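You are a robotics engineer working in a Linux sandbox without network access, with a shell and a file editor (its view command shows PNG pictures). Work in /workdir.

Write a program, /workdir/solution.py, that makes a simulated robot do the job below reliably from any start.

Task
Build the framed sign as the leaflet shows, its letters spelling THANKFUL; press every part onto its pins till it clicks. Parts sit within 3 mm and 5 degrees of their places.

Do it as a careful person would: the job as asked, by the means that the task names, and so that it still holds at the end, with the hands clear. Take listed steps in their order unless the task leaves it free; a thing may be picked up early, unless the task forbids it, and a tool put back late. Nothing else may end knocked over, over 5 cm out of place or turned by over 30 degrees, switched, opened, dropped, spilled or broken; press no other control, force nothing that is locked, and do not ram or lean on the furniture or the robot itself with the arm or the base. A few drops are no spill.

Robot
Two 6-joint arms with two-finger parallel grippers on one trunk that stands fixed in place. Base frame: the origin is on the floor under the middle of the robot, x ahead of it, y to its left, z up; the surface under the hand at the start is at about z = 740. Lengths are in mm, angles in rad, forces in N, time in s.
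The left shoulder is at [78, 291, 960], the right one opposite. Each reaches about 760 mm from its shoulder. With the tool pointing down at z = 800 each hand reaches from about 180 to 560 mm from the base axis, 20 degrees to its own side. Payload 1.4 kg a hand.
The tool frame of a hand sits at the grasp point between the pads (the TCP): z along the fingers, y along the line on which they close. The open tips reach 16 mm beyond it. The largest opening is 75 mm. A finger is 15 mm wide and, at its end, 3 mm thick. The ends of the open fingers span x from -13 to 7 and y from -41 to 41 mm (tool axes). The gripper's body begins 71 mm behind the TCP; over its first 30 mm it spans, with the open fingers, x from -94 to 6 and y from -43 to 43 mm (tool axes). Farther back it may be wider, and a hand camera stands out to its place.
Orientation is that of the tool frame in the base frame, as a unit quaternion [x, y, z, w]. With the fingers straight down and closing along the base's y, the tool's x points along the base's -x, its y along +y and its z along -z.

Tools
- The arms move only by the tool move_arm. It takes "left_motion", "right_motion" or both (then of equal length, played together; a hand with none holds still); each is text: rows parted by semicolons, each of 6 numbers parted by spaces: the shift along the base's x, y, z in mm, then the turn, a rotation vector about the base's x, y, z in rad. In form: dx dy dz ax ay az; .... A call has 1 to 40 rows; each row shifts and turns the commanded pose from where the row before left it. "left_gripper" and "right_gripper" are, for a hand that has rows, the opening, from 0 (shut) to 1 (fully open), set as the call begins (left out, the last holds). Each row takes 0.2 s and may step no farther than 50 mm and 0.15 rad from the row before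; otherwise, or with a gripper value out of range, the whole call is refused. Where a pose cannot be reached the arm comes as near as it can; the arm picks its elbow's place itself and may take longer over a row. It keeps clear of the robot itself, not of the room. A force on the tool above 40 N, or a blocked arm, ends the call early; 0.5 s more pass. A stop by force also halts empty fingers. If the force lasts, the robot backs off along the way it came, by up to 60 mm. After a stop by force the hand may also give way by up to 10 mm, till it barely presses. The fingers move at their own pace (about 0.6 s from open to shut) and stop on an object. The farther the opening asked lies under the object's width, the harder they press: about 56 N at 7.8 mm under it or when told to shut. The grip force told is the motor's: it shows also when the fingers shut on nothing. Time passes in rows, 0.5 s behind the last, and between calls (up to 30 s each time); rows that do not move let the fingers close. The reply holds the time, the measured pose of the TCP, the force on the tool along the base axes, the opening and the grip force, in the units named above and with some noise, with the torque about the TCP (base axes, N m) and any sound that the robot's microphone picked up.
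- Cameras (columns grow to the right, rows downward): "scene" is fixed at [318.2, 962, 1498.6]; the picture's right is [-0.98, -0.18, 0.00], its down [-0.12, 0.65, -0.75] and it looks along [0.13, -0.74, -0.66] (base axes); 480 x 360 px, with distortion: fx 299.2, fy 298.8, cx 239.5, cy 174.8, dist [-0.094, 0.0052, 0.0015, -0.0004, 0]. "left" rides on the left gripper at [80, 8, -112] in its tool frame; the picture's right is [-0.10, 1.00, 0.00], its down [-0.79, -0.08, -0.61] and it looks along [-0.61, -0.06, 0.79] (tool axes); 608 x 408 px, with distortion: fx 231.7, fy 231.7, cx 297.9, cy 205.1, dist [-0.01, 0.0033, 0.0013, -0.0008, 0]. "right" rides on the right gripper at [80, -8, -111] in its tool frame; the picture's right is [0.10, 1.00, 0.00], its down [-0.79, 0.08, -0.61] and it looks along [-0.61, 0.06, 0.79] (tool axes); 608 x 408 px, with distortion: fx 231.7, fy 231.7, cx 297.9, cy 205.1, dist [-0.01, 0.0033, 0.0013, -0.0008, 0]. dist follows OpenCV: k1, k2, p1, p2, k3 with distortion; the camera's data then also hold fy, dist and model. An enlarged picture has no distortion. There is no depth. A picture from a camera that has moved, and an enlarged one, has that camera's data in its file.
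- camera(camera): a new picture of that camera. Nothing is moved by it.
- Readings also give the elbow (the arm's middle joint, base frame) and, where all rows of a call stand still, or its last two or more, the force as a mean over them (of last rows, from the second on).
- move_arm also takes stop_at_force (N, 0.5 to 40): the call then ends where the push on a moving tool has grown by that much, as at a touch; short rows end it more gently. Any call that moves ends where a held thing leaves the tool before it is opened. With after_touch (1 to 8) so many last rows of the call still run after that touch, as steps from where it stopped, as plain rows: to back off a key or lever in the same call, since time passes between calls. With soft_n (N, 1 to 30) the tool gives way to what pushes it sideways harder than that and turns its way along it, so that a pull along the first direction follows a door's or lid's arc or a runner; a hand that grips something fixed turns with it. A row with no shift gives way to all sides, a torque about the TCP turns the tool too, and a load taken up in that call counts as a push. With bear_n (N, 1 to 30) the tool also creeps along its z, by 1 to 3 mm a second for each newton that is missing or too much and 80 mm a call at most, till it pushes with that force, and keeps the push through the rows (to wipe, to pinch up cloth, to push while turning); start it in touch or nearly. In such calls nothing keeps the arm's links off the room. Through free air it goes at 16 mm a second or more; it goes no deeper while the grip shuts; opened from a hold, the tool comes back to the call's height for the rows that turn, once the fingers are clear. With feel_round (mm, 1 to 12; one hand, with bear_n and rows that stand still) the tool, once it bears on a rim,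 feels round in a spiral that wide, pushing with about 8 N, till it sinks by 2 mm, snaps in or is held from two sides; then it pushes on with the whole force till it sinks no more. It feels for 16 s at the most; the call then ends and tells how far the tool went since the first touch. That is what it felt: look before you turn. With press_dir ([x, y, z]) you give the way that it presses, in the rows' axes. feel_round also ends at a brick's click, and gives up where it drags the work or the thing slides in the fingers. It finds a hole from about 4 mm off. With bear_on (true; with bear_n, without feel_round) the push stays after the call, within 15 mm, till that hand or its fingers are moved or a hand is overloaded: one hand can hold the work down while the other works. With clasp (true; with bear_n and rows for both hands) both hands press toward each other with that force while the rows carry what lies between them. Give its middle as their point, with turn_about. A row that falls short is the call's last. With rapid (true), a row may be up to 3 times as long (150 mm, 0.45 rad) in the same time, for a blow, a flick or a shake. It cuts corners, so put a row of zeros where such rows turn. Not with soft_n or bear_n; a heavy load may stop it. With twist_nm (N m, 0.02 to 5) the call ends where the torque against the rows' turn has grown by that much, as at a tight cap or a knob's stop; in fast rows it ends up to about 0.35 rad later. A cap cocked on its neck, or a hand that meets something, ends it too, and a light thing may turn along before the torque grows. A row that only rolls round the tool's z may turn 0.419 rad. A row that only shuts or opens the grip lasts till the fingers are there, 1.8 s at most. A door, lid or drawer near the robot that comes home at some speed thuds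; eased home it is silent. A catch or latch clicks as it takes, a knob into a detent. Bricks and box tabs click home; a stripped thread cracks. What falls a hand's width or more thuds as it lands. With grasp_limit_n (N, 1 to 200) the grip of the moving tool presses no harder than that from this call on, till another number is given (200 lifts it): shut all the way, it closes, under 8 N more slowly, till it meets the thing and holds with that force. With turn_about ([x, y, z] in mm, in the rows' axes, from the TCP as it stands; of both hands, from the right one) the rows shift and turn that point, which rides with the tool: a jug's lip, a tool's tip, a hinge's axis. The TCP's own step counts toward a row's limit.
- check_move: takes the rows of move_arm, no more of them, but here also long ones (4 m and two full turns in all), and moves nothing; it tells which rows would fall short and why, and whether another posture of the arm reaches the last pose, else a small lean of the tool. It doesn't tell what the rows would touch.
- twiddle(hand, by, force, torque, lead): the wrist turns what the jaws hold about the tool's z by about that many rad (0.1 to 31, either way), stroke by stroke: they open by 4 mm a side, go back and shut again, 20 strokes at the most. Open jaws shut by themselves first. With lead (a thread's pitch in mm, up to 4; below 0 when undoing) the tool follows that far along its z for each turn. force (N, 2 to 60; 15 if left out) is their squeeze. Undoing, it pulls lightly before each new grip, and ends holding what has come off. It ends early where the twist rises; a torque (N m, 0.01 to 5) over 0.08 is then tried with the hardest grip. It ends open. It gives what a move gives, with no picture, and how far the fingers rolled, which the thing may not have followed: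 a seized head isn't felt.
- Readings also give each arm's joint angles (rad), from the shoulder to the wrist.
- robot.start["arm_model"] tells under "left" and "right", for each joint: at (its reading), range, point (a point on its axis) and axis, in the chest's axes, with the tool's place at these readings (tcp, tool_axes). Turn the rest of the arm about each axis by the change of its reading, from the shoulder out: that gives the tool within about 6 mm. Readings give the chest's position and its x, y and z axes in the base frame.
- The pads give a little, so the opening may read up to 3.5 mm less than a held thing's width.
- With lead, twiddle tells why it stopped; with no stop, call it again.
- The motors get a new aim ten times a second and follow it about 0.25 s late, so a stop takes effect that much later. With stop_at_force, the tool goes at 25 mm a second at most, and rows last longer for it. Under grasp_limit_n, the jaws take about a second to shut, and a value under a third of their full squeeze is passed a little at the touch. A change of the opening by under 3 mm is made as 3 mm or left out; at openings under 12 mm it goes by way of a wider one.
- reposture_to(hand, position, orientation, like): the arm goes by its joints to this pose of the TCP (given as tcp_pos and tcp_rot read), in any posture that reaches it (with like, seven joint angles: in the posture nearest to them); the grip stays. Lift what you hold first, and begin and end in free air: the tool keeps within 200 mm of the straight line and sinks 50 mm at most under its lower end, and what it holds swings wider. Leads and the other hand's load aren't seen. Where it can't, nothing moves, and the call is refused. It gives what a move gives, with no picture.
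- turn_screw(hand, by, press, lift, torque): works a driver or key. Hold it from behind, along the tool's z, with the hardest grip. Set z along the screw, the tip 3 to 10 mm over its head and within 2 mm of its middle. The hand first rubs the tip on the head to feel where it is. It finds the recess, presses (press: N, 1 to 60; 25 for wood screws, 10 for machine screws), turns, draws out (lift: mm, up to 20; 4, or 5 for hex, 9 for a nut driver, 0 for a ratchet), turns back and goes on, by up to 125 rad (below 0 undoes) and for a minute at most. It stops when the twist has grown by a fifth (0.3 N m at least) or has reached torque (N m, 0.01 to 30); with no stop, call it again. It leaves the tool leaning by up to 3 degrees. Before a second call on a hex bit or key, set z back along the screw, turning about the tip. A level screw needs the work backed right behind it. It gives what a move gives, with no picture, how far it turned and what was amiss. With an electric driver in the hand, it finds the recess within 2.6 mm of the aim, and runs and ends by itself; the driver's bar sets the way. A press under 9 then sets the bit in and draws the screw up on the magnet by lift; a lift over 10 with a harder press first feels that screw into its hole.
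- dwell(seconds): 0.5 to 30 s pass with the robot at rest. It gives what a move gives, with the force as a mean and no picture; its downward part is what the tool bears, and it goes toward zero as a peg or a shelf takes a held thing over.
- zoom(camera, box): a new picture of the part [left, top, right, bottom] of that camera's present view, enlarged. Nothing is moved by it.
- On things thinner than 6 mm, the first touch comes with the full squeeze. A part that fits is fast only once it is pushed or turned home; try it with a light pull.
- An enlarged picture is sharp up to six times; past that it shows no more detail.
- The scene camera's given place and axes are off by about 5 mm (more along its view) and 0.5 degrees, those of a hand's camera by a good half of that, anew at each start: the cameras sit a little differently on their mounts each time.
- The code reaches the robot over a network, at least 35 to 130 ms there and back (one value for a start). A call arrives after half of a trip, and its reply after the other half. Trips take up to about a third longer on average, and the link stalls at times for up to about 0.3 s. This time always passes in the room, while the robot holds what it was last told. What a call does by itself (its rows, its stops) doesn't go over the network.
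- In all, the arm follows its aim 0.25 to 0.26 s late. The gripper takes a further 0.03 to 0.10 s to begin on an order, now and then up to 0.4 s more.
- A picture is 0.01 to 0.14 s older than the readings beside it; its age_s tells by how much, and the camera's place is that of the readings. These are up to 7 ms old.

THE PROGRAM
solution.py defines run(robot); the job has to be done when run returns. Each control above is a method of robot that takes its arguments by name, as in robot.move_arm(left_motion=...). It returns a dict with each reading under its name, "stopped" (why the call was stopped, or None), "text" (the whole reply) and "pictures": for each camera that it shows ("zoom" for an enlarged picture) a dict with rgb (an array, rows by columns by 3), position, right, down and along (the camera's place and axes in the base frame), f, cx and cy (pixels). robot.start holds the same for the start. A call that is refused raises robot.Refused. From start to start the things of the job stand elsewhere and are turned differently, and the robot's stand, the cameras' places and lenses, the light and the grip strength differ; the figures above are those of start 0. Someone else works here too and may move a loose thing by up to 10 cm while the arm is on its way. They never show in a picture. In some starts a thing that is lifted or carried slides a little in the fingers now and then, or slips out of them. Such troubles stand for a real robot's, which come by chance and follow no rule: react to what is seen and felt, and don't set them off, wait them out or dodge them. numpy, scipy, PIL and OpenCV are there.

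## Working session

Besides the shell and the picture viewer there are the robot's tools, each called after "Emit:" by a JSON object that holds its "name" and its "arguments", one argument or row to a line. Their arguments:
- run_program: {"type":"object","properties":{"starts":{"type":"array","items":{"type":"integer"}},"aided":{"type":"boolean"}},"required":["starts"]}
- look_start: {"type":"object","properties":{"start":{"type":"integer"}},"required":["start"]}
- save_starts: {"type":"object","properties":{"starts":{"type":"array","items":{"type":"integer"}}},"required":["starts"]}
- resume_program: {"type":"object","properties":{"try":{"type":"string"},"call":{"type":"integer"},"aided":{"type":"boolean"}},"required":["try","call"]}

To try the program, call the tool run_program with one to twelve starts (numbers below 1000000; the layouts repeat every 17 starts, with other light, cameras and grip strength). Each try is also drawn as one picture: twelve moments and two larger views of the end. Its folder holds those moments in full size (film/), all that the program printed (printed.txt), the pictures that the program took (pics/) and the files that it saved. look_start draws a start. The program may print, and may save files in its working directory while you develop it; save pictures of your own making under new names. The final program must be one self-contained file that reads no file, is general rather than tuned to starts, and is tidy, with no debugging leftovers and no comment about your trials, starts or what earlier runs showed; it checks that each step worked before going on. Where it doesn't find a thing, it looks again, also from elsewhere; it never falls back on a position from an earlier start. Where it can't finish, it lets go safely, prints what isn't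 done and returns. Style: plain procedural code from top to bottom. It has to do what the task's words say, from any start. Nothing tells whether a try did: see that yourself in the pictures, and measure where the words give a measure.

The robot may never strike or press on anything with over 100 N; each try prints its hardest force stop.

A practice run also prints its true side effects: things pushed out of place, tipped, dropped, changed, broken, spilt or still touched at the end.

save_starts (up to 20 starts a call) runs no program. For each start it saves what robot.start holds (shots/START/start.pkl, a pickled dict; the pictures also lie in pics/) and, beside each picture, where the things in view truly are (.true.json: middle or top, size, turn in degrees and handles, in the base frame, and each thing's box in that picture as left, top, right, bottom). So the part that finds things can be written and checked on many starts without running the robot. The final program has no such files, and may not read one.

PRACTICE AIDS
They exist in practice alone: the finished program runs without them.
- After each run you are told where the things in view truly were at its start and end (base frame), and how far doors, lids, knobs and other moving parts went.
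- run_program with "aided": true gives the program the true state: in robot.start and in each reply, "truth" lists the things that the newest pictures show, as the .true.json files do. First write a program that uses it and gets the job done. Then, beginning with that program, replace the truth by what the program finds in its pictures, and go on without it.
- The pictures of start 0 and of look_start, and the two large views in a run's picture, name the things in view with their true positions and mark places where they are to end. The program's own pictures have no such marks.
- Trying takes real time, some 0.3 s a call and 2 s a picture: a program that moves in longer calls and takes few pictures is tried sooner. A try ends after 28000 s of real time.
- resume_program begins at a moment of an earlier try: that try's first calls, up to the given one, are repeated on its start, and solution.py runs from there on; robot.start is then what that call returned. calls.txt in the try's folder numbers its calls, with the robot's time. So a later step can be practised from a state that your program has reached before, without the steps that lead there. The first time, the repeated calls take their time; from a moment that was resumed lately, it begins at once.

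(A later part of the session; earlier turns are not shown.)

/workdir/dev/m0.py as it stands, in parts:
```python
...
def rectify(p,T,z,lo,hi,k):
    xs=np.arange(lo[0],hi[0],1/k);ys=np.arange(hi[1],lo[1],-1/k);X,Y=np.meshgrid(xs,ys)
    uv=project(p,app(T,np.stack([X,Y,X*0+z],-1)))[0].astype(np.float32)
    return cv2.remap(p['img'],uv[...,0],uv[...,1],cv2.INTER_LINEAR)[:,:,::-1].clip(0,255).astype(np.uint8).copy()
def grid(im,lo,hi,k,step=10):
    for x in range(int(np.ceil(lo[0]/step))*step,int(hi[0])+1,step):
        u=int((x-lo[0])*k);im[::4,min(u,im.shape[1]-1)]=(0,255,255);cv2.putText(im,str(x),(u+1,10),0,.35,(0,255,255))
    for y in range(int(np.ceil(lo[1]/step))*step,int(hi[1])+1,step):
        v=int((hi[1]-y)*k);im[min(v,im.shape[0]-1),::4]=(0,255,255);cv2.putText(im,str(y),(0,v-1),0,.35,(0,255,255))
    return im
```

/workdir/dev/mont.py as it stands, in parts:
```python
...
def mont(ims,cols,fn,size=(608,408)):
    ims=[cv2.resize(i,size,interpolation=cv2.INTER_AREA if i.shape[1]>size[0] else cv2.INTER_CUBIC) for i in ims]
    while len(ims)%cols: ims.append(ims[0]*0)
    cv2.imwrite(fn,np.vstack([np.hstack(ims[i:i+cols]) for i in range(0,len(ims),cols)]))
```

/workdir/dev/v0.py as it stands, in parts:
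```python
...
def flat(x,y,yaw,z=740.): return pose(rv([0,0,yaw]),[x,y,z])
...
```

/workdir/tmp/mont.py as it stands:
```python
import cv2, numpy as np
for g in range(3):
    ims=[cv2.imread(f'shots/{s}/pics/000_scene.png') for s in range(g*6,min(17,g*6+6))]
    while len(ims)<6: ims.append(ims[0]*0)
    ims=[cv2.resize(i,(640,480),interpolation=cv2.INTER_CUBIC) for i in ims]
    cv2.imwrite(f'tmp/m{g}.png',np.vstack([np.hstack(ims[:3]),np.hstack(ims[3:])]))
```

View /workdir/tmp/x.png

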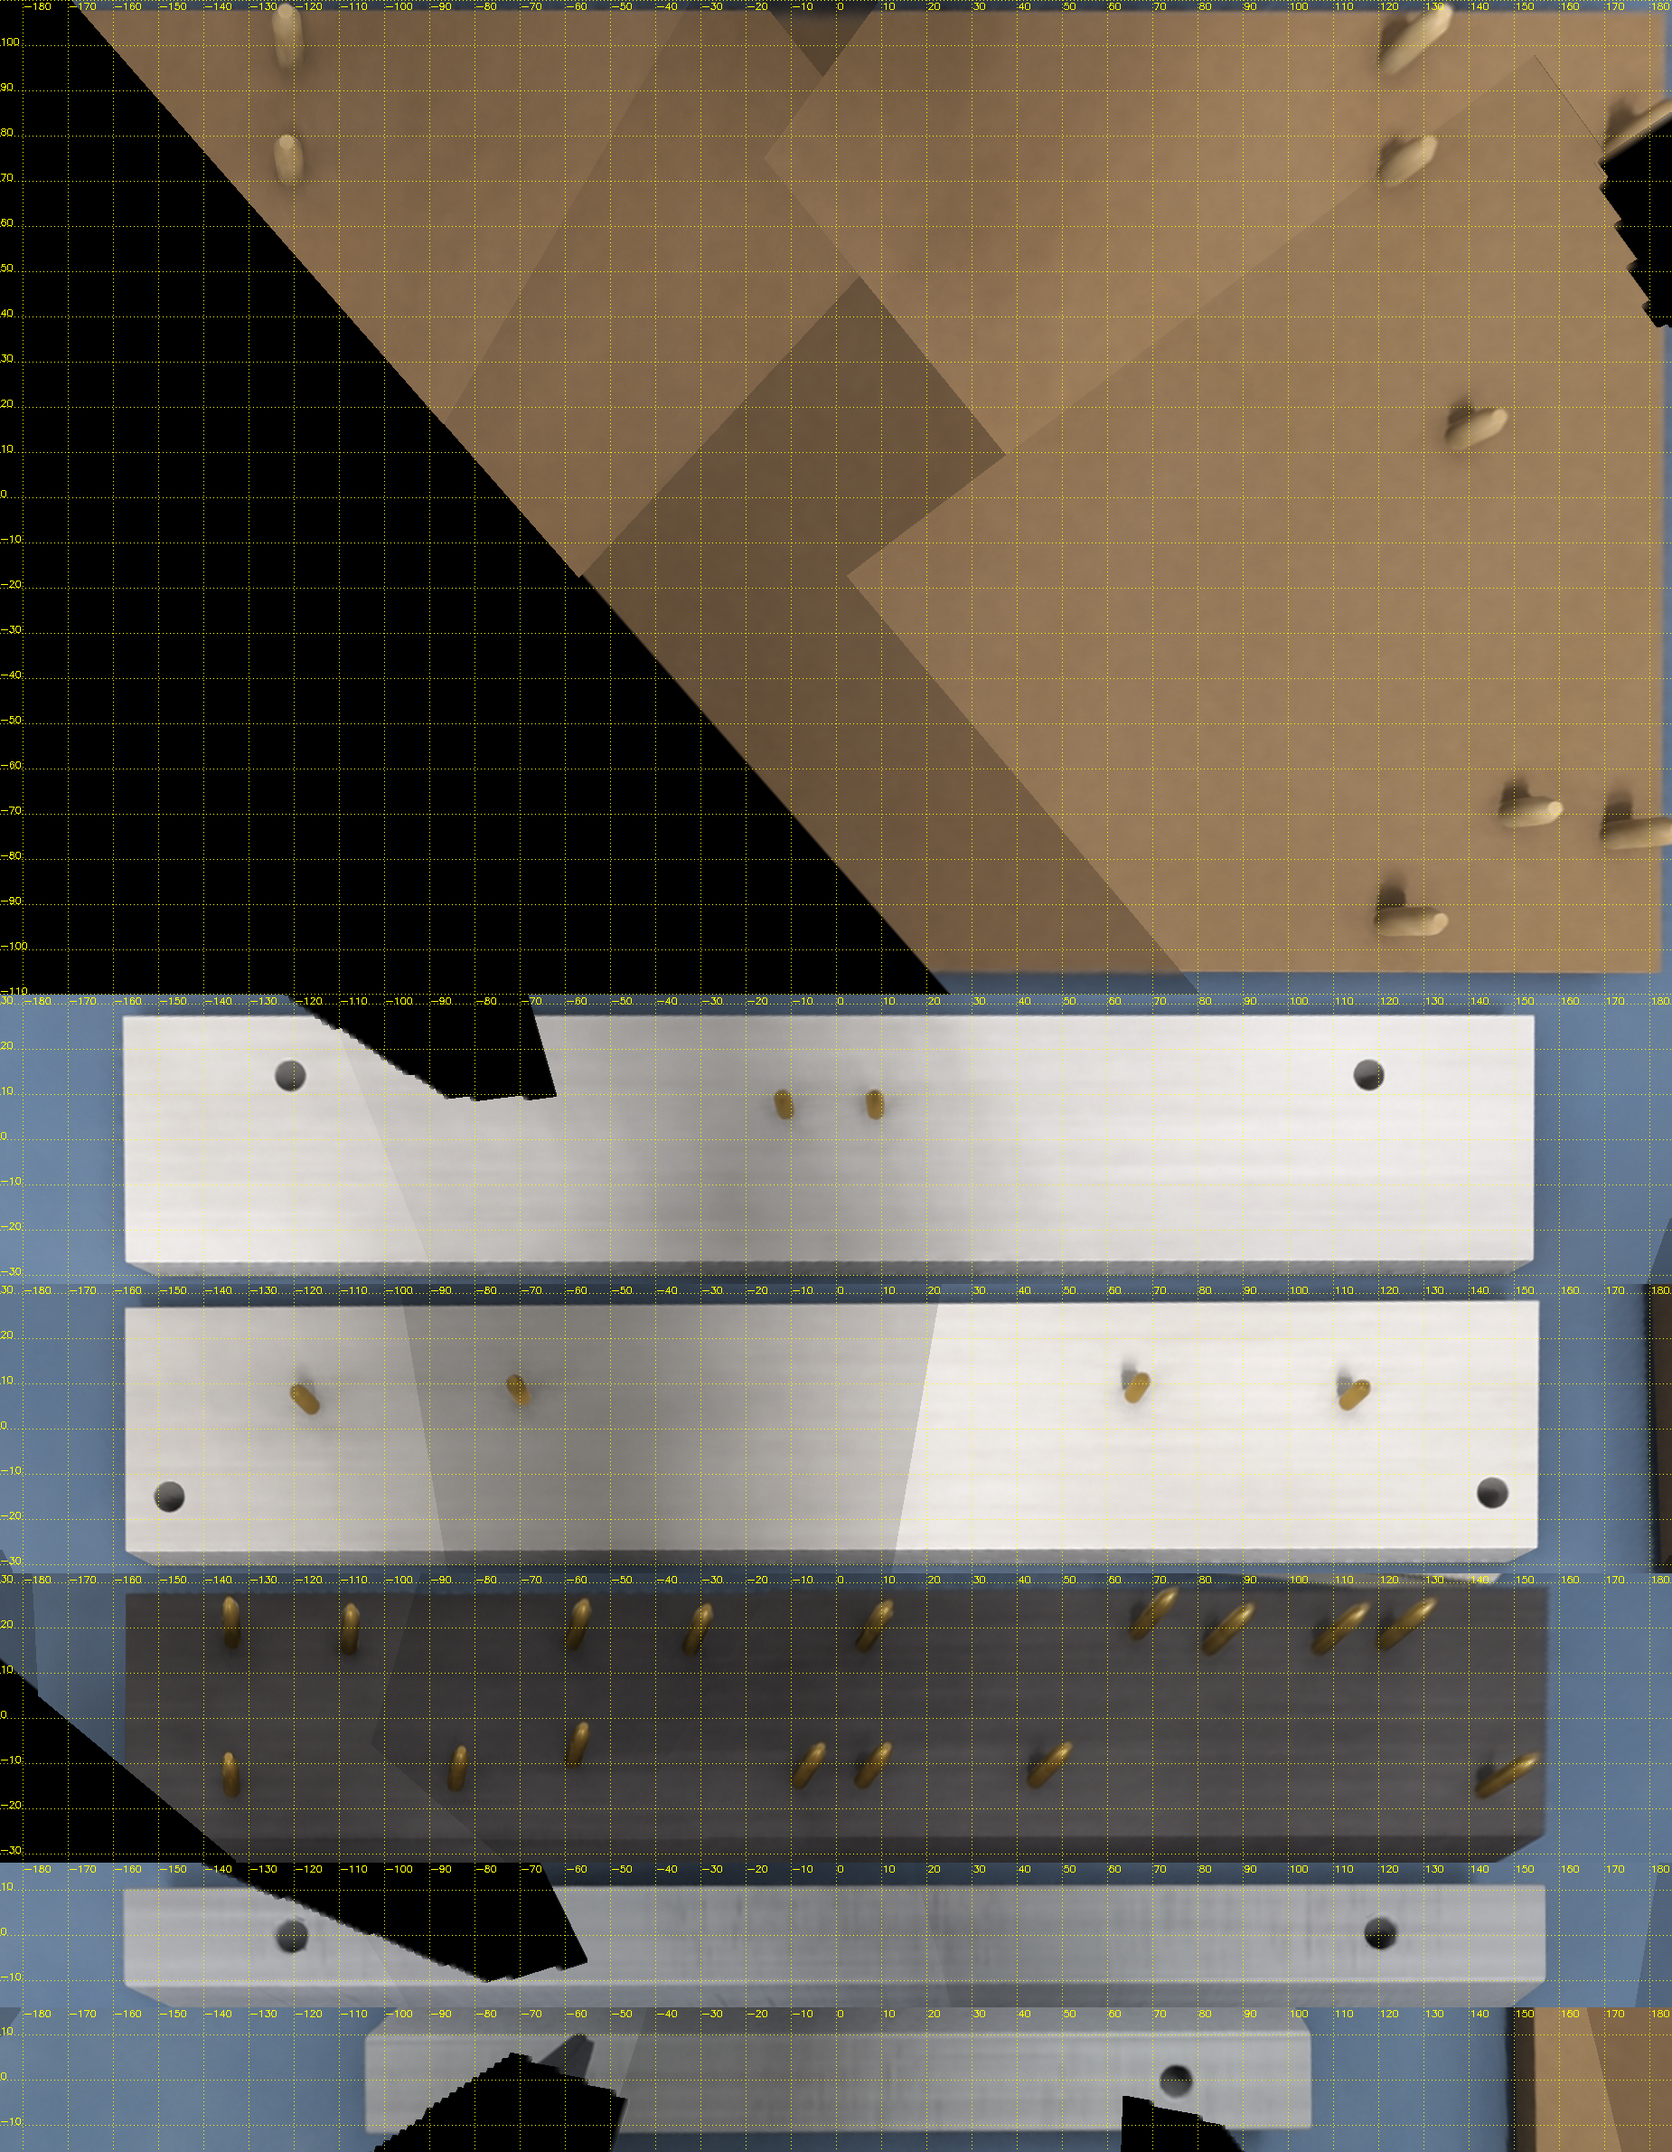

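```bash
cd /workdir; cat > tmp/a6.py <<'E'
import sys; sys.path.insert(0,'dev')
from k0 import *; from m0 import *; from mont import mont
V,objs=pickle.load(open('tmp/V.pkl','rb'))
ims=[]
for nm,T in (('sprigR',flat(395,-575,0)),('sprigL',flat(318,41,np.radians(-56))),('heart',flat(657,-484,0))):
  for v in [v for v in V if v['obj']==nm]:
    ims.append(grid(rectify(v['pics'][1],T,10,(-55,-55),(55,55),5),(-55,-55),(55,55),5,10))
mont(ims,4,'tmp/x.png',(450,450))
E
python3 tmp/a6.py
```

```text
(no output)
```

View /workdir/tmp/x.png

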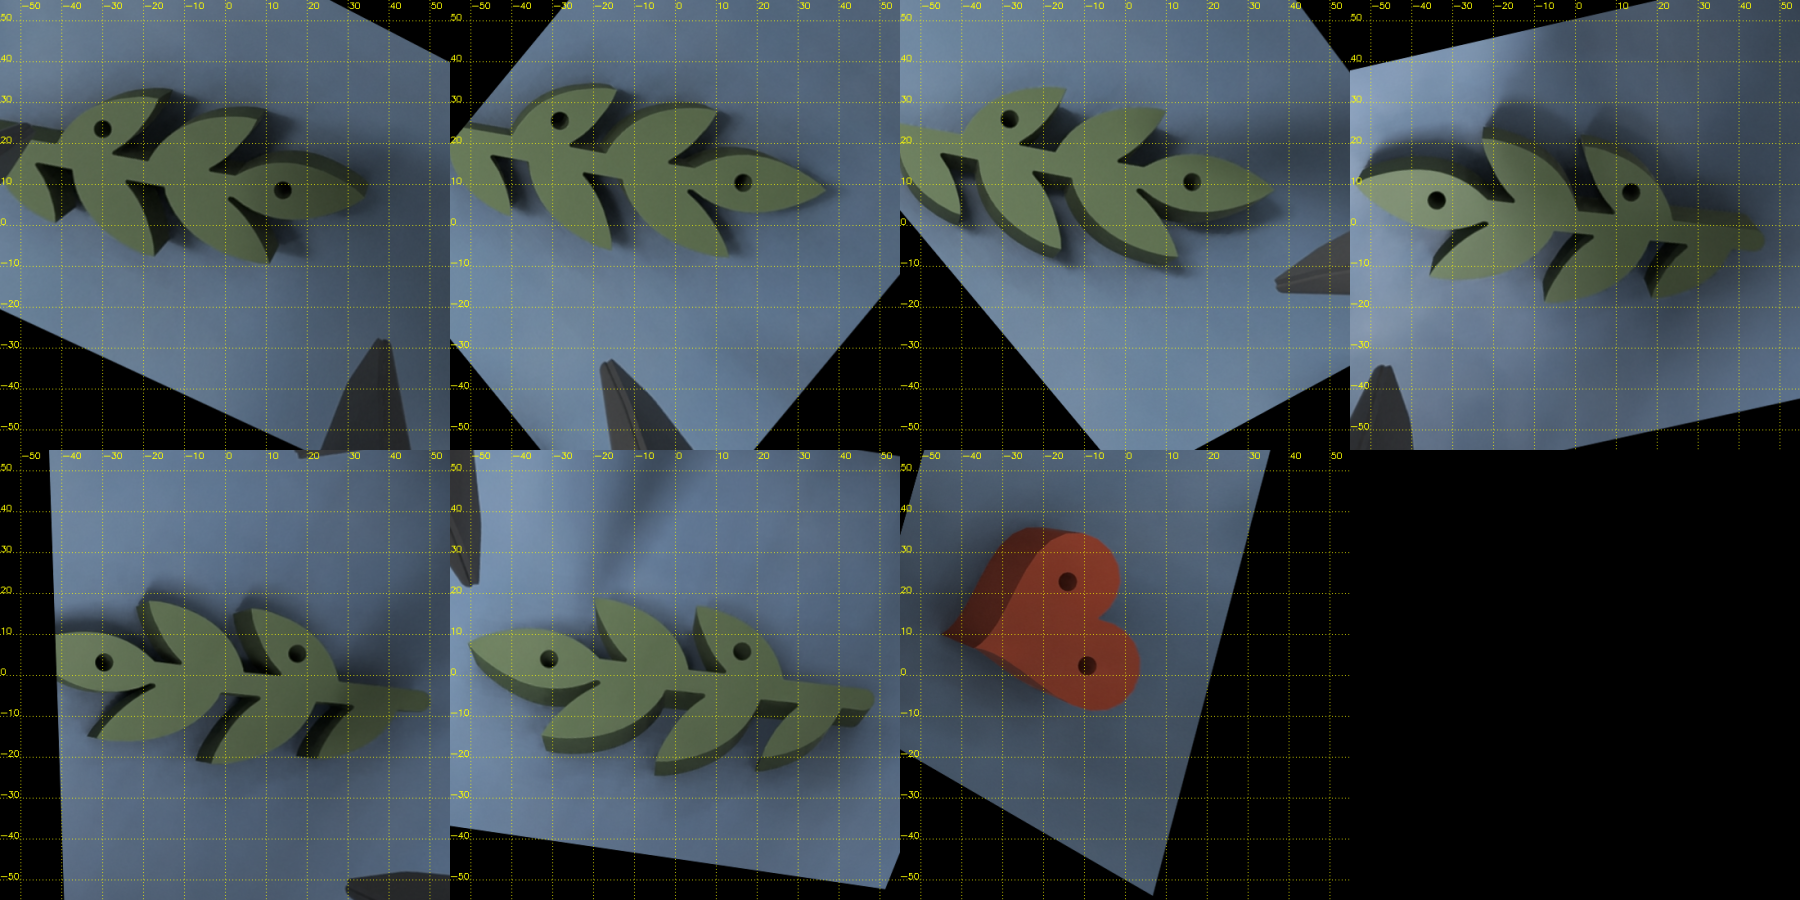

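```bash
cd /workdir; ls -la . dev tmp runs shots | head -150; cat dev/k0.py
```

```text
.:
total 40
drwxr-xr-x  8 agent agent 4096 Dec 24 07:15 .
drwxr-xr-x 22 root  root  4096 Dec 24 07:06 ..
drwxr-xr-x  2 agent agent 4096 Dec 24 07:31 dev
drwxr-xr-x  2 agent agent 4096 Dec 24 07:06 pics
drwxr-xr-x 11 agent agent 4096 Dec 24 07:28 runs
drwxr-xr-x 19 agent agent 4096 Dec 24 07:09 shots
-rw-r--r--  1 agent agent 5635 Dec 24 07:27 solution.py
drwxr-xr-x  3 agent agent 4096 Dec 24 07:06 start0
drwxr-xr-x  2 agent agent 4096 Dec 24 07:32 tmp

dev:
total 44
drwxr-xr-x 2 agent agent 4096 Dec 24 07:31 .
drwxr-xr-x 8 agent agent 4096 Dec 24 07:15 ..
-rw-r--r-- 1 agent agent  830 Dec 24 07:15 e1.py
-rw-r--r-- 1 agent agent 1699 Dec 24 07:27 e2.py
-rw-r--r-- 1 agent agent  785 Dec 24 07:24 e3.py
-rw-r--r-- 1 agent agent 3936 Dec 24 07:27 k0.py
-rw-r--r-- 1 agent agent 2329 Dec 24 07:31 m0.py
-rw-r--r-- 1 agent agent  311 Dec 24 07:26 mont.py
-rw-r--r-- 1 agent agent 9056 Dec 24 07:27 v0.py

runs:
total 44
drwxr-xr-x 11 agent agent 4096 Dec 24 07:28 .
drwxr-xr-x  8 agent agent 4096 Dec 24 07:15 ..
drwxr-xr-x  4 agent agent 4096 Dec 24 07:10 002_start1
drwxr-xr-x  4 agent agent 4096 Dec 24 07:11 003_start1
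drwxr-xr-x  4 agent agent 4096 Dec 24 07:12 004_start1
drwxr-xr-x  4 agent agent 4096 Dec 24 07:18 005_start1
drwxr-xr-x  4 agent agent 4096 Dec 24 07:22 006_start4
drwxr-xr-x  4 agent agent 4096 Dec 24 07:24 007_start4
drwxr-xr-x  4 agent agent 4096 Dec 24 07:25 008_start4
drwxr-xr-x  4 agent agent 4096 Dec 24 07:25 008_start5
drwxr-xr-x  4 agent agent 4096 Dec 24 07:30 009_start4

shots:
total 76
drwxr-xr-x 19 agent agent 4096 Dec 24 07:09 .
drwxr-xr-x  8 agent agent 4096 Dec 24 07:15 ..
drwxr-xr-x  3 agent agent 4096 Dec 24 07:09 0
drwxr-xr-x  3 agent agent 4096 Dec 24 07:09 1
drwxr-xr-x  3 agent agent 4096 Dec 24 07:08 10
drwxr-xr-x  3 agent agent 4096 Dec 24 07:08 11
drwxr-xr-x  3 agent agent 4096 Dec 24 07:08 12
drwxr-xr-x  3 agent agent 4096 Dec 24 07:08 13
drwxr-xr-x  3 agent agent 4096 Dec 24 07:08 14
drwxr-xr-x  3 agent agent 4096 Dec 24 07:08 15
drwxr-xr-x  3 agent agent 4096 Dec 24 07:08 16
drwxr-xr-x  3 agent agent 4096 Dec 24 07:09 2
drwxr-xr-x  3 agent agent 4096 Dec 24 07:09 3
drwxr-xr-x  3 agent agent 4096 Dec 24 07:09 4
drwxr-xr-x  3 agent agent 4096 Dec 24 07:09 5
drwxr-xr-x  3 agent agent 4096 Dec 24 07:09 6
drwxr-xr-x  3 agent agent 4096 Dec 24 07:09 7
drwxr-xr-x  3 agent agent 4096 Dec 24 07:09 8
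drwxr-xr-x  3 agent agent 4096 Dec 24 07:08 9

tmp:
total 139620
drwxr-xr-x 2 agent agent      4096 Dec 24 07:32 .
drwxr-xr-x 8 agent agent      4096 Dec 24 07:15 ..
-rw-r--r-- 1 agent agent 134454507 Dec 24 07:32 V.pkl
-rw-r--r-- 1 agent agent       364 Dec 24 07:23 a1.py
-rw-r--r-- 1 agent agent       777 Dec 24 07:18 a2.py
-rw-r--r-- 1 agent agent      1196 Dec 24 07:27 a3.py
-rw-r--r-- 1 agent agent      1608 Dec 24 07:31 a4.py
-rw-r--r-- 1 agent agent       979 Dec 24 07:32 a5.py
-rw-r--r-- 1 agent agent       424 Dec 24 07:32 a6.py
-rw-r--r-- 1 agent agent   2494329 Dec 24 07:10 m0.png
-rw-r--r-- 1 agent agent   2570410 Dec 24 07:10 m1.png
-rw-r--r-- 1 agent agent   2063752 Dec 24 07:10 m2.png
-rw-r--r-- 1 agent agent       335 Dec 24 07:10 mont.py
-rw-r--r-- 1 agent agent   1344245 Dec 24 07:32 x.png
import numpy as np, cv2, pickle, time
from scipy.spatial.transform import Rotation as Rot
np.set_printoptions(precision=3,suppress=True,linewidth=200)
JI=[0,1,3,4,5,6]
def rv(v): return Rot.from_rotvec(v).as_matrix()
def lg(R): return Rot.from_matrix(R).as_rotvec()
def pose(R,p):
    T=np.eye(4);T[:3,:3]=R;T[:3,3]=p;return T
def inv(T): return pose(T[:3,:3].T,-T[:3,:3].T@T[:3,3])
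M={}
def load_model(st):
    for h in ('left','right'):
        m=st['arm_model'][h]
        ax=np.array(m['axis'])[JI]; ax/=np.linalg.norm(ax,axis=1)[:,None]
        pt=np.array(m['point'])[JI]+[0,0,960.]
        R=Rot.from_matrix(np.array(m['tool_axes']).T).as_matrix()
        M[h]=dict(at=np.array(m['at'])[JI],ax=ax,pt=pt,T=pose(R,np.array(m['tcp'])+[0,0,960.]),rng=np.array(m['range'])[JI])
def fk(h,q,full=False):
    m=M[h];T=np.eye(4);A=[];P=[]
    for i in range(6):
        A.append(T[:3,:3]@m['ax'][i]);P.append(T[:3,:3]@m['pt'][i]+T[:3,3])
        R=rv(m['ax'][i]*(q[i]-m['at'][i]));T=T@pose(R,m['pt'][i]-R@m['pt'][i])
    T=T@m['T']
    return (T,np.array(A),np.array(P)) if full else T
def jac(h,q):
    T,A,P=fk(h,q,True)
    return T,np.vstack([np.cross(A,T[:3,3]-P).T,A.T])
def ik(h,T,q0):
    q=np.array(q0,float);w=np.array([1,1,1,200,200,200.])
    for i in range(60):
        C,J=jac(h,q);e=np.r_[T[:3,3]-C[:3,3],lg(T[:3,:3]@C[:3,:3].T)]*w
        if np.abs(e).max()<1e-3:return q
        J=J*w[:,None];d=np.linalg.solve(J.T@J+25*np.eye(6),J.T@e);d*=min(1,.3/np.abs(d).max())
        q=np.clip(q+d,M[h]['rng'][:,0],M[h]['rng'][:,1]);q[2]=max(q[2],.3)
    return None
def down(p,yaw=0,tilt=0,side=0):
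    return pose(rv([0,0,yaw])@rv([side,0,0])@rv([0,-tilt,0])@np.diag([-1.,1,-1]),p)
def rd(r,h): return pose(Rot.from_quat(r[h+'_tcp_rot']).as_matrix(),r[h+'_tcp_pos'])
def qq(r,h): return np.array(r[h+'_joint angles'])[JI]
LOG=[];CMD={};QC={};G={}
def init(robot):
    G['r']=robot;load_model(robot.start);G['last']=robot.start
    for h in M: CMD[h]=rd(robot.start,h);QC[h]=qq(robot.start,h)
    LOG.append(('start',{},robot.start,None))
def call(n,**k):
    r=getattr(G['r'],n)(**k)
    if 'left_tcp_pos' in r:G['last']=r
    LOG.append((n,k,r,{h:(CMD[h].copy(),QC[h].copy()) for h in M}));return r
def rows(Ts):
    return ';'.join(' '.join('%.5f'%v for v in np.r_[b[:3,3]-a[:3,3],lg(b[:3,:3]@a[:3,:3].T)]) for a,b in zip(Ts,Ts[1:]))
def goq(h,q,n=None,**k):
    q0=QC[h];T=fk(h,q)
    n=n or int(max(np.abs(q-q0).max()/.07,np.linalg.norm(T[:3,3]-CMD[h][:3,3])/30,0))+1
    Ts=[CMD[h]]+[fk(h,q0+(q-q0)*(i+1)/n) for i in range(n)]
    CMD[h]=T;QC[h]=q.copy()
    for i in range(0,n,40):
        r=call('move_arm',**{h+'_motion':rows(Ts[i:i+41])},**k)
        if r['stopped'] or 'out of reach' in r['text']:
            print('STOP',r['stopped']);CMD[h]=rd(r,h);QC[h]=qq(r,h);break
    return r
def go(h,T,n=None,**k):
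    q=ik(h,T,QC[h])
    if q is None: q=ik(h,T,M[h]['at'])
    if q is None: print('no ik',T[:3,3]);return None
    return goq(h,q,n,**k)
def proj(p,X):
    d=np.asarray(X,float)-p['position'];z=d@p['along']
    return np.stack([p['cx']+p['f']*(d@p['right'])/z,p['cy']+p['f']*(d@p['down'])/z],-1)
def zoom_at(h,p,X,k):
    u,v=proj(p,X);w,hh=304/k,204/k
    u=np.clip(u,w,607-w);v=np.clip(v,hh,407-hh)
    return call('zoom',camera=h,box=[int(u-w),int(v-hh),int(u+w),int(v+hh)])
def dump():
    pickle.dump(LOG,open('log.pkl','wb'))
def view_pose(h,X,dist,az,el):
    """hand pose with the camera at dist from X, seen along azimuth az, elevation el; X 18 deg above the optical axis"""
    best=None
    for tilt in (0,.15,.3,.45,.6,-.15):
        T=down([0,0,0],az,tilt)
        cam=np.array(X)-dist*np.array([np.cos(az)*np.cos(el),np.sin(az)*np.cos(el),-np.sin(el)])
        T[:3,3]=cam-T[:3,:3]@[80,0,-112]
        off=np.pi/2-el-(.66+tilt)
        if T[2,3]<815 or off>-.1 or off<-.62: continue
        q=ik(h,T,M[h]['at'])
        if q is not None and q[2]>.6 and q[3]<(1.15 if q[2]<1 else 1.35): return T
```

```bash
cd /workdir; cat dev/v0.py; cat dev/m0.py; cat dev/mont.py
```

```text
import numpy as np, cv2
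from k0 import rv,lg,pose,inv
def flat(x,y,yaw,z=740.): return pose(rv([0,0,yaw]),[x,y,z])
def app(T,P): return np.asarray(P,float)@T[:3,:3].T+T[:3,3]
def picture(p):
    img=p['rgb'];K=np.array([[p['f'],0,p['cx']],[0,p.get('fy',p['f']),p['cy']],[0,0,1.]])
    K2=K.copy();K2[1,1]=K[0,0]
    if p.get('dist') is not None:
        m=cv2.initUndistortRectifyMap(K,np.array(p['dist'],float),None,K2,img.shape[1::-1],cv2.CV_32FC1)
        img=cv2.remap(img,*m,cv2.INTER_CUBIC,borderMode=cv2.BORDER_REPLICATE)
    u,_,v=np.linalg.svd(np.array([p['right'],p['down'],p['along']]).T)
    T=pose(u@v,p['position'])
    return dict(img=img.astype(np.float32),f=p['f'],c=np.array([p['cx'],p['cy']]),read=T,T=T)
def project(p,X):
    Y=app(inv(p['T']),X);z=np.maximum(Y[...,2:],1.)
    return p['c']+p['f']*Y[...,:2]/z,Y[...,2]
def unproject(p,uv,z):
    d=np.concatenate([(np.asarray(uv,float)-p['c'])/p['f'],np.ones(np.shape(uv)[:-1]+(1,))],-1)@p['T'][:3,:3].T
    return p['T'][:3,3]+d*((z-p['T'][2,3])/d[...,2:])
def rect(a,b): return [(-a/2,-b/2),(a/2,-b/2),(a/2,b/2),(-a/2,b/2)]
def shape(loops,h,holes=(),pins=()):
    loops=[np.array(l,float) for l in loops]
    lo=loops[0].min(0)-4;res=.25;n=((loops[0].max(0)+4-lo)/res).astype(int)
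    m=np.zeros(n[::-1],np.uint8);cv2.fillPoly(m,[np.round((l-lo)/res*16).astype(np.int32) for l in loops],1,shift=4)
    sdf=(cv2.distanceTransform(1-m,cv2.DIST_L2,5)-cv2.distanceTransform(m,cv2.DIST_L2,5))*res
    return dict(loops=loops,h=h,holes=list(holes),pins=list(pins),lo=lo,sdf=sdf)
def depth_in(s,xy):
    ij=np.round((xy-s['lo'])*4).astype(int);H,W=s['sdf'].shape
    return -s['sdf'][np.clip(ij[...,1],0,H-1),np.clip(ij[...,0],0,W-1)]
def hidden(s,C,P,margin=-.35):
    d=C-P;dz=np.where(np.abs(d[:,2])<1e-6,1e-6,d[:,2])
    a,b=(0-P[:,2])/dz,(s['h']-P[:,2])/dz
    t0,t1=np.clip(np.minimum(a,b),0,1),np.clip(np.maximum(a,b),0,1)
    t=t0[:,None]+(t1-t0)[:,None]*np.linspace(0,1,12)
    out=(depth_in(s,P[:,None,:2]+t[...,None]*d[:,None,:2]).max(1)>-margin)&(t1-t0>1e-3)
    for x,y,r,h in s['pins']:
        t=np.clip(((np.array([x,y])-P[:,:2])*d[:,:2]).sum(1)/((d[:,:2]**2).sum(1)+1e-9),0,1)
        t=np.clip(t,(s['h']-P[:,2])/dz,(s['h']+h-P[:,2])/dz)
        Q=P+t[:,None]*d
        out|=(np.hypot(Q[:,0]-x,Q[:,1]-y)<r+.3)&(t>0)&(np.hypot(P[:,0]-x,P[:,1]-y)>r+.1)
    return out
def edges(s,C,step):
    """points, tangents, kinds (0 outline, 1 crease, 2 foot, 3 upright, 4 hole, 5 pin)"""
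    out=[]
    def add(P,t,k,tag=0): out.append(np.c_[P,np.broadcast_to(t,P.shape),np.broadcast_to(k,len(P)),np.broadcast_to(tag,len(P))])
    h=s['h'];base=0
    for l in s['loops']:
        e=np.roll(l,-1,0)-l;L=np.linalg.norm(e,axis=1);t=e/L[:,None];n=np.c_[t[:,1],-t[:,0]]
        sharp=(t*np.roll(t,1,0)).sum(1)<.8
        cum=np.r_[0,np.cumsum(L)];u=np.arange(step/2,cum[-1],step);i=np.searchsorted(cum,u)-1;u=u-cum[i]
        ok=~((sharp[i]&(u<.5))|(np.roll(sharp,-1)[i]&(L[i]-u<.5)));i,u=i[ok],u[ok]
        xy=l[i]+t[i]*u[:,None];face=((C[:2]-xy)*n[i]).sum(1)>0;t3=np.c_[t[i],np.zeros(len(i))]
        add(np.c_[xy,np.full(len(i),h)],t3,face*1,base+i+u/L[i])
        add(np.c_[xy,np.zeros(len(i))][face],t3[face],2,(base+i+u/L[i])[face])
        f=((C[:2]-l)*n).sum(1)>0;convex=np.roll(t,1,0)[:,0]*t[:,1]-np.roll(t,1,0)[:,1]*t[:,0]>0
        z=np.arange(step/2+.5,h-.5,step)
        for j in np.nonzero(sharp&convex&(f!=np.roll(f,1)))[0]:
            add(np.c_[np.tile(l[j],(len(z),1)),z],[0,0,1.],3,base+j)
        base+=len(l)
    for j,(x,y,r) in enumerate(s['holes']):
        a=np.linspace(0,2*np.pi,16,endpoint=False);c,sn=np.cos(a),np.sin(a)
        add(np.c_[x+r*c,y+r*sn,h+0*a],np.c_[sn,-c,0*a],4,j)
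    for j,(x,y,r,ph) in enumerate(s['pins']):
        a0=np.arctan2(C[1]-y,C[0]-x);z=h+np.linspace(.12,.62,4)*ph
        for a in (a0+np.pi/2,a0-np.pi/2):
            add(np.c_[np.full(4,x+r*np.cos(a)),np.full(4,y+r*np.sin(a)),z],[0,0,1.],5,j)
        a=a0+np.array([-.8,-.27,.27,.8]);add(np.c_[x+r*np.cos(a),y+r*np.sin(a),h+0*a],np.c_[-np.sin(a),np.cos(a),0*a],5,j)
    E=np.vstack(out)
    return E[~hidden(s,C,E[:,:3])]
def samples(items,T,p,others=(),px=7.):
    out=[];C=p['T'][:3,3]
    for k,(s,Ti) in enumerate(items):
        W=T@Ti;c=app(inv(W),C)
        dist=np.linalg.norm(c-np.r_[np.clip(c[:2],s['loops'][0].min(0),s['loops'][0].max(0)),s['h']])
        E=edges(s,c,np.clip(px*dist/p['f'],.8,5));X=app(W,E[:,:3]);uv,z=project(p,X);H,Wd=p['img'].shape[:2]
        ok=(z>20)&(uv[:,0]>4)&(uv[:,0]<Wd-5)&(uv[:,1]>4)&(uv[:,1]<H-5)
        if 'mask' in p: ok[ok]=~p['mask'][uv[ok,1].astype(int),uv[ok,0].astype(int)]
        E,X=E[ok],X[ok]
        for j,(s2,W2) in enumerate([(a,T@b) for a,b in items]+list(others)):
            if j!=k and len(X):
                ok=~hidden(s2,app(inv(W2),C),app(inv(W2),X),-.35 if j<len(items) else 1.);E,X=E[ok],X[ok]
        out.append(np.c_[X,E[:,3:6]@W[:3,:3].T,E[:,6:],np.full(len(X),k)])
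    return np.vstack(out)
def profiles(p,S,W,pivot):
    """edge strength along each sample's normal, and how the sample moves along it with the pose"""
    X=S[:,:3];uv,z=project(p,X);t=project(p,X+.1*S[:,3:6])[0]-uv
    t/=np.linalg.norm(t,axis=1)[:,None]+1e-9;n=np.c_[-t[:,1],t[:,0]]
    s=np.arange(-W-1,W+2,dtype=float);prof=0
    for k in (-1.5,0,1.5):
        m=(uv[:,None]+k*t[:,None]+s[None,:,None]*n[:,None]).astype(np.float32)
        prof=prof+cv2.remap(p['img'],m[...,0],m[...,1],cv2.INTER_LINEAR,borderMode=cv2.BORDER_REPLICATE)/3
    g=prof[:,2:]-prof[:,:-2];lum=g.mean(2,keepdims=True)
    g=np.sqrt(lum[...,0]**2+3*((g-lum)**2).sum(2))/(np.sqrt(prof.mean((1,2))[:,None]*100)+20)
    gc=np.c_[n,-((uv-p['c'])*n).sum(1)/p['f']]*(p['f']/z)[:,None];gw=gc@p['T'][:3,:3].T
    return g,np.c_[gw,np.cross(X-pivot,gw)],uv,n
def moved(T,d,pivot):
    R=rv(d[3:]);return pose(R,pivot+d[:3]-R@pivot)@T
def peaks(g,centre,w):
    W=g.shape[1]//2;s=np.arange(-W,W+1)
    pk=np.zeros_like(g);pk[:,1:-1]=np.where((g[:,1:-1]>=g[:,:-2])&(g[:,1:-1]>g[:,2:]),g[:,1:-1],0)
    sc=pk/(pk+.1)*np.exp(-.5*((s-centre[:,None])/w)**2);i=np.clip(sc.argmax(1),1,2*W-1);r=np.arange(len(g))
    a,b,c=g[r,i-1],g[r,i],g[r,i+1]
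    off=i-W+np.clip(.5*(a-c)/np.minimum(a-2*b+c,-1e-6),-.5,.5)
    return off,np.clip((pk[r,i]-.025)/.08,0,1)
def fit(items,T0,sig,pics,others=(),pivot=None,search=1.,seed=0):
    sig=np.array(sig,float);pivot=T0[:3,3] if pivot is None else np.asarray(pivot,float);T=T0.copy();rng=np.random.default_rng(seed)
    d=np.zeros(6)
    if search:
        G,Js=[],[]
        for p in pics:
            S=samples(items,T,p,others,10.)
            if not len(S):continue
            J=profiles(p,S,1,pivot)[1];sp=np.sqrt(((J*sig*search)**2).sum(1));W=int(np.clip(2.5*np.percentile(sp,90)+4,6,120))
            g,J,_,_=profiles(p,S,W,pivot);g=np.maximum(g-.02,0);G.append(np.pad(g/(g+.1),((0,0),(120-W,120-W))));Js.append(J)
        if not G:return None
        G=np.vstack(G).astype(np.float32);J=np.vstack(Js)
        if len(G)>400:k=rng.choice(len(G),400,replace=False);G,J=G[k],J[k]
        sp=np.sqrt(((J*sig*search)**2).sum(1).mean());D=rng.normal(size=(3000,6))*sig*search*1.2;D[0]=0;b=max(sp/5,1.)
        while True:
            B=cv2.GaussianBlur(cv2.dilate(G,np.ones((1,2*int(b/2)+1))),(0,1),b*.7)
            idx=np.clip(np.round(D@J.T).astype(int)+120,0,240)
            sc=B[np.arange(len(G)),idx].mean(1)-.002*((D/sig)**2).sum(1)
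            top=D[np.argsort(-sc)[:60]]
            if b<.9:break
            Cv=np.linalg.inv(J.T@J/len(J)/(b*.45)**2+np.diag(4/(sig*search)**2))
            D=np.vstack([top,top[rng.integers(0,60,1500)//rng.integers(1,4,1500)]+rng.multivariate_normal(np.zeros(6),Cv,1500)]);b*=.72
        d=top[0]
    for w in (2.5,1.5,1.2):
        T=moved(T0,d,pivot);rec=[]
        for p in pics:
            S=samples(items,T,p,others)
            if len(S): rec.append((p,S)+profiles(p,S,8,pivot+d[:3]))
        if not rec:return None
        g=np.vstack([r[2] for r in rec]);J=np.vstack([r[3] for r in rec]);S=np.vstack([r[1] for r in rec]);e=np.zeros(6)
        for it in range(5):
            off,wt=peaks(g,J@e,w*1.3);res=off-J@e
            wt=wt*np.array([1,.6,.4,.5,1,.6])[S[:,6].astype(int)]/(1+(res/(w*.5))**2)**2
            A=(J*wt[:,None]).T@J/1.5**2+np.diag(1/sig**2)
            e=e+np.linalg.solve(A,(J*wt[:,None]).T@res/1.5**2-(d+e)/sig**2)
        d=np.r_[d[:3]+e[:3],lg(rv(e[3:])@rv(d[3:]))]
    off,st=peaks(g,J@e,1.5);res=off-J@e;good=(np.abs(res)<1.2)&(st>.2)
    return dict(T=moved(T0,d,pivot),d=d,cov=np.linalg.inv(A),score=good.mean(),n=len(good),rms=np.sqrt((res[good]**2).mean()) if good.any() else 9,rec=rec,res=res,good=good,S=S,J=J,wt=wt)
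def draw(items,T,p,others=(),k=1,r=None):
    im=cv2.resize(p['img'][:,:,::-1].clip(0,255).astype(np.uint8),None,fx=k,fy=k,interpolation=cv2.INTER_CUBIC).copy()
    S=samples(items,T,p,others,4.)
    for u,kd in zip(project(p,S[:,:3])[0],S[:,6]):
        cv2.circle(im,tuple(np.round(((u+.5)*k-.5)*16).astype(int)),10,[(0,0,255),(0,255,0),(255,0,255),(0,255,255),(0,128,255),(255,255,0)][int(kd)],-1,cv2.LINE_AA,4)
    return im
from v0 import *
a=np.linspace(0,np.pi,13)
DEF={'board':([rect(360,210)],8,[],[]),'two':([rect(314,54)],10,[],[]),'four':([rect(314,54)],10,[],[]),'word':([rect(314,54)],18,[],[]),
'long':([rect(314,22)],26,[],[]),'short':([rect(22,210)],26,[],[]),
'T':([[(-4.5,-22),(4.5,-22),(4.5,13),(16.5,13),(16.5,22),(-16.5,22),(-16.5,13),(-4.5,13)]],11,[],[]),
'H':([[(-16.5,-22),(-7.5,-22),(-7.5,-4.5),(7.5,-4.5),(7.5,-22),(16.5,-22),(16.5,22),(7.5,22),(7.5,4.5),(-7.5,4.5),(-7.5,22),(-16.5,22)]],11,[],[]),
'F':([[(-16.5,-22),(-7.5,-22),(-7.5,-4.5),(11,-4.5),(11,4.5),(-7.5,4.5),(-7.5,13),(16.5,13),(16.5,22),(-16.5,22)]],11,[],[]),
'L':([[(-16.5,-22),(16.5,-22),(16.5,-13),(-7.5,-13),(-7.5,22),(-16.5,22)]],11,[],[]),
'U':([[(-16.5,22)]+list(zip(-16.5*np.cos(a),-5.5-16.5*np.sin(a)))+[(16.5,22),(7.5,22)]+list(zip(7.5*np.cos(a),-5.5-7.5*np.sin(a)))+[(-7.5,22)]],11,[],[]),
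'N':([[(-16.5,-22),(-7.5,-22),(-7.5,4),(6,-22),(16.5,-22),(16.5,22),(7.5,22),(7.5,-4),(-6,22),(-16.5,22)]],11,[],[]),
'A':([[(-17.5,-22),(-8,-22),(-6,-14),(6,-14),(8,-22),(17.5,-22),(6,22),(-6,22)],[(-3.8,-6),(0,10),(3.8,-6)]],11,[],[]),
'K':([[(-16,-22),(-7,-22),(-7,-10),(-3,-5),(6,-22),(16,-22),(3,2),(16,22),(6,22),(-7,3),(-7,22),(-16,22)]],11,[],[])}
def key(n):
    return n[0].upper() if 'letter' in n else {'sign':'board','two-pin':'two','four-pin':'four','word':'word','long':'long','short':'short','olive':'sprig'}[n.split()[0]]
def gmask():
    m=np.zeros((408,608),np.uint8)
    cv2.fillPoly(m,[np.array([(228,172),(252,176),(252,300),(298,272),(350,272),(350,160),(370,162),(495,275),(420,407),(205,407),(120,285)])],1);return m>0
def rectify(p,T,z,lo,hi,k):
    xs=np.arange(lo[0],hi[0],1/k);ys=np.arange(hi[1],lo[1],-1/k);X,Y=np.meshgrid(xs,ys)
    uv=project(p,app(T,np.stack([X,Y,X*0+z],-1)))[0].astype(np.float32)
    return cv2.remap(p['img'],uv[...,0],uv[...,1],cv2.INTER_LINEAR)[:,:,::-1].clip(0,255).astype(np.uint8).copy()
def grid(im,lo,hi,k,step=10):
    for x in range(int(np.ceil(lo[0]/step))*step,int(hi[0])+1,step):
        u=int((x-lo[0])*k);im[::4,min(u,im.shape[1]-1)]=(0,255,255);cv2.putText(im,str(x),(u+1,10),0,.35,(0,255,255))
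    for y in range(int(np.ceil(lo[1]/step))*step,int(hi[1])+1,step):
        v=int((hi[1]-y)*k);im[min(v,im.shape[0]-1),::4]=(0,255,255);cv2.putText(im,str(y),(0,v-1),0,.35,(0,255,255))
    return im
import cv2,numpy as np
def mont(ims,cols,fn,size=(608,408)):
    ims=[cv2.resize(i,size,interpolation=cv2.INTER_AREA if i.shape[1]>size[0] else cv2.INTER_CUBIC) for i in ims]
    while len(ims)%cols: ims.append(ims[0]*0)
    cv2.imwrite(fn,np.vstack([np.hstack(ims[i:i+cols]) for i in range(0,len(ims),cols)]))
```

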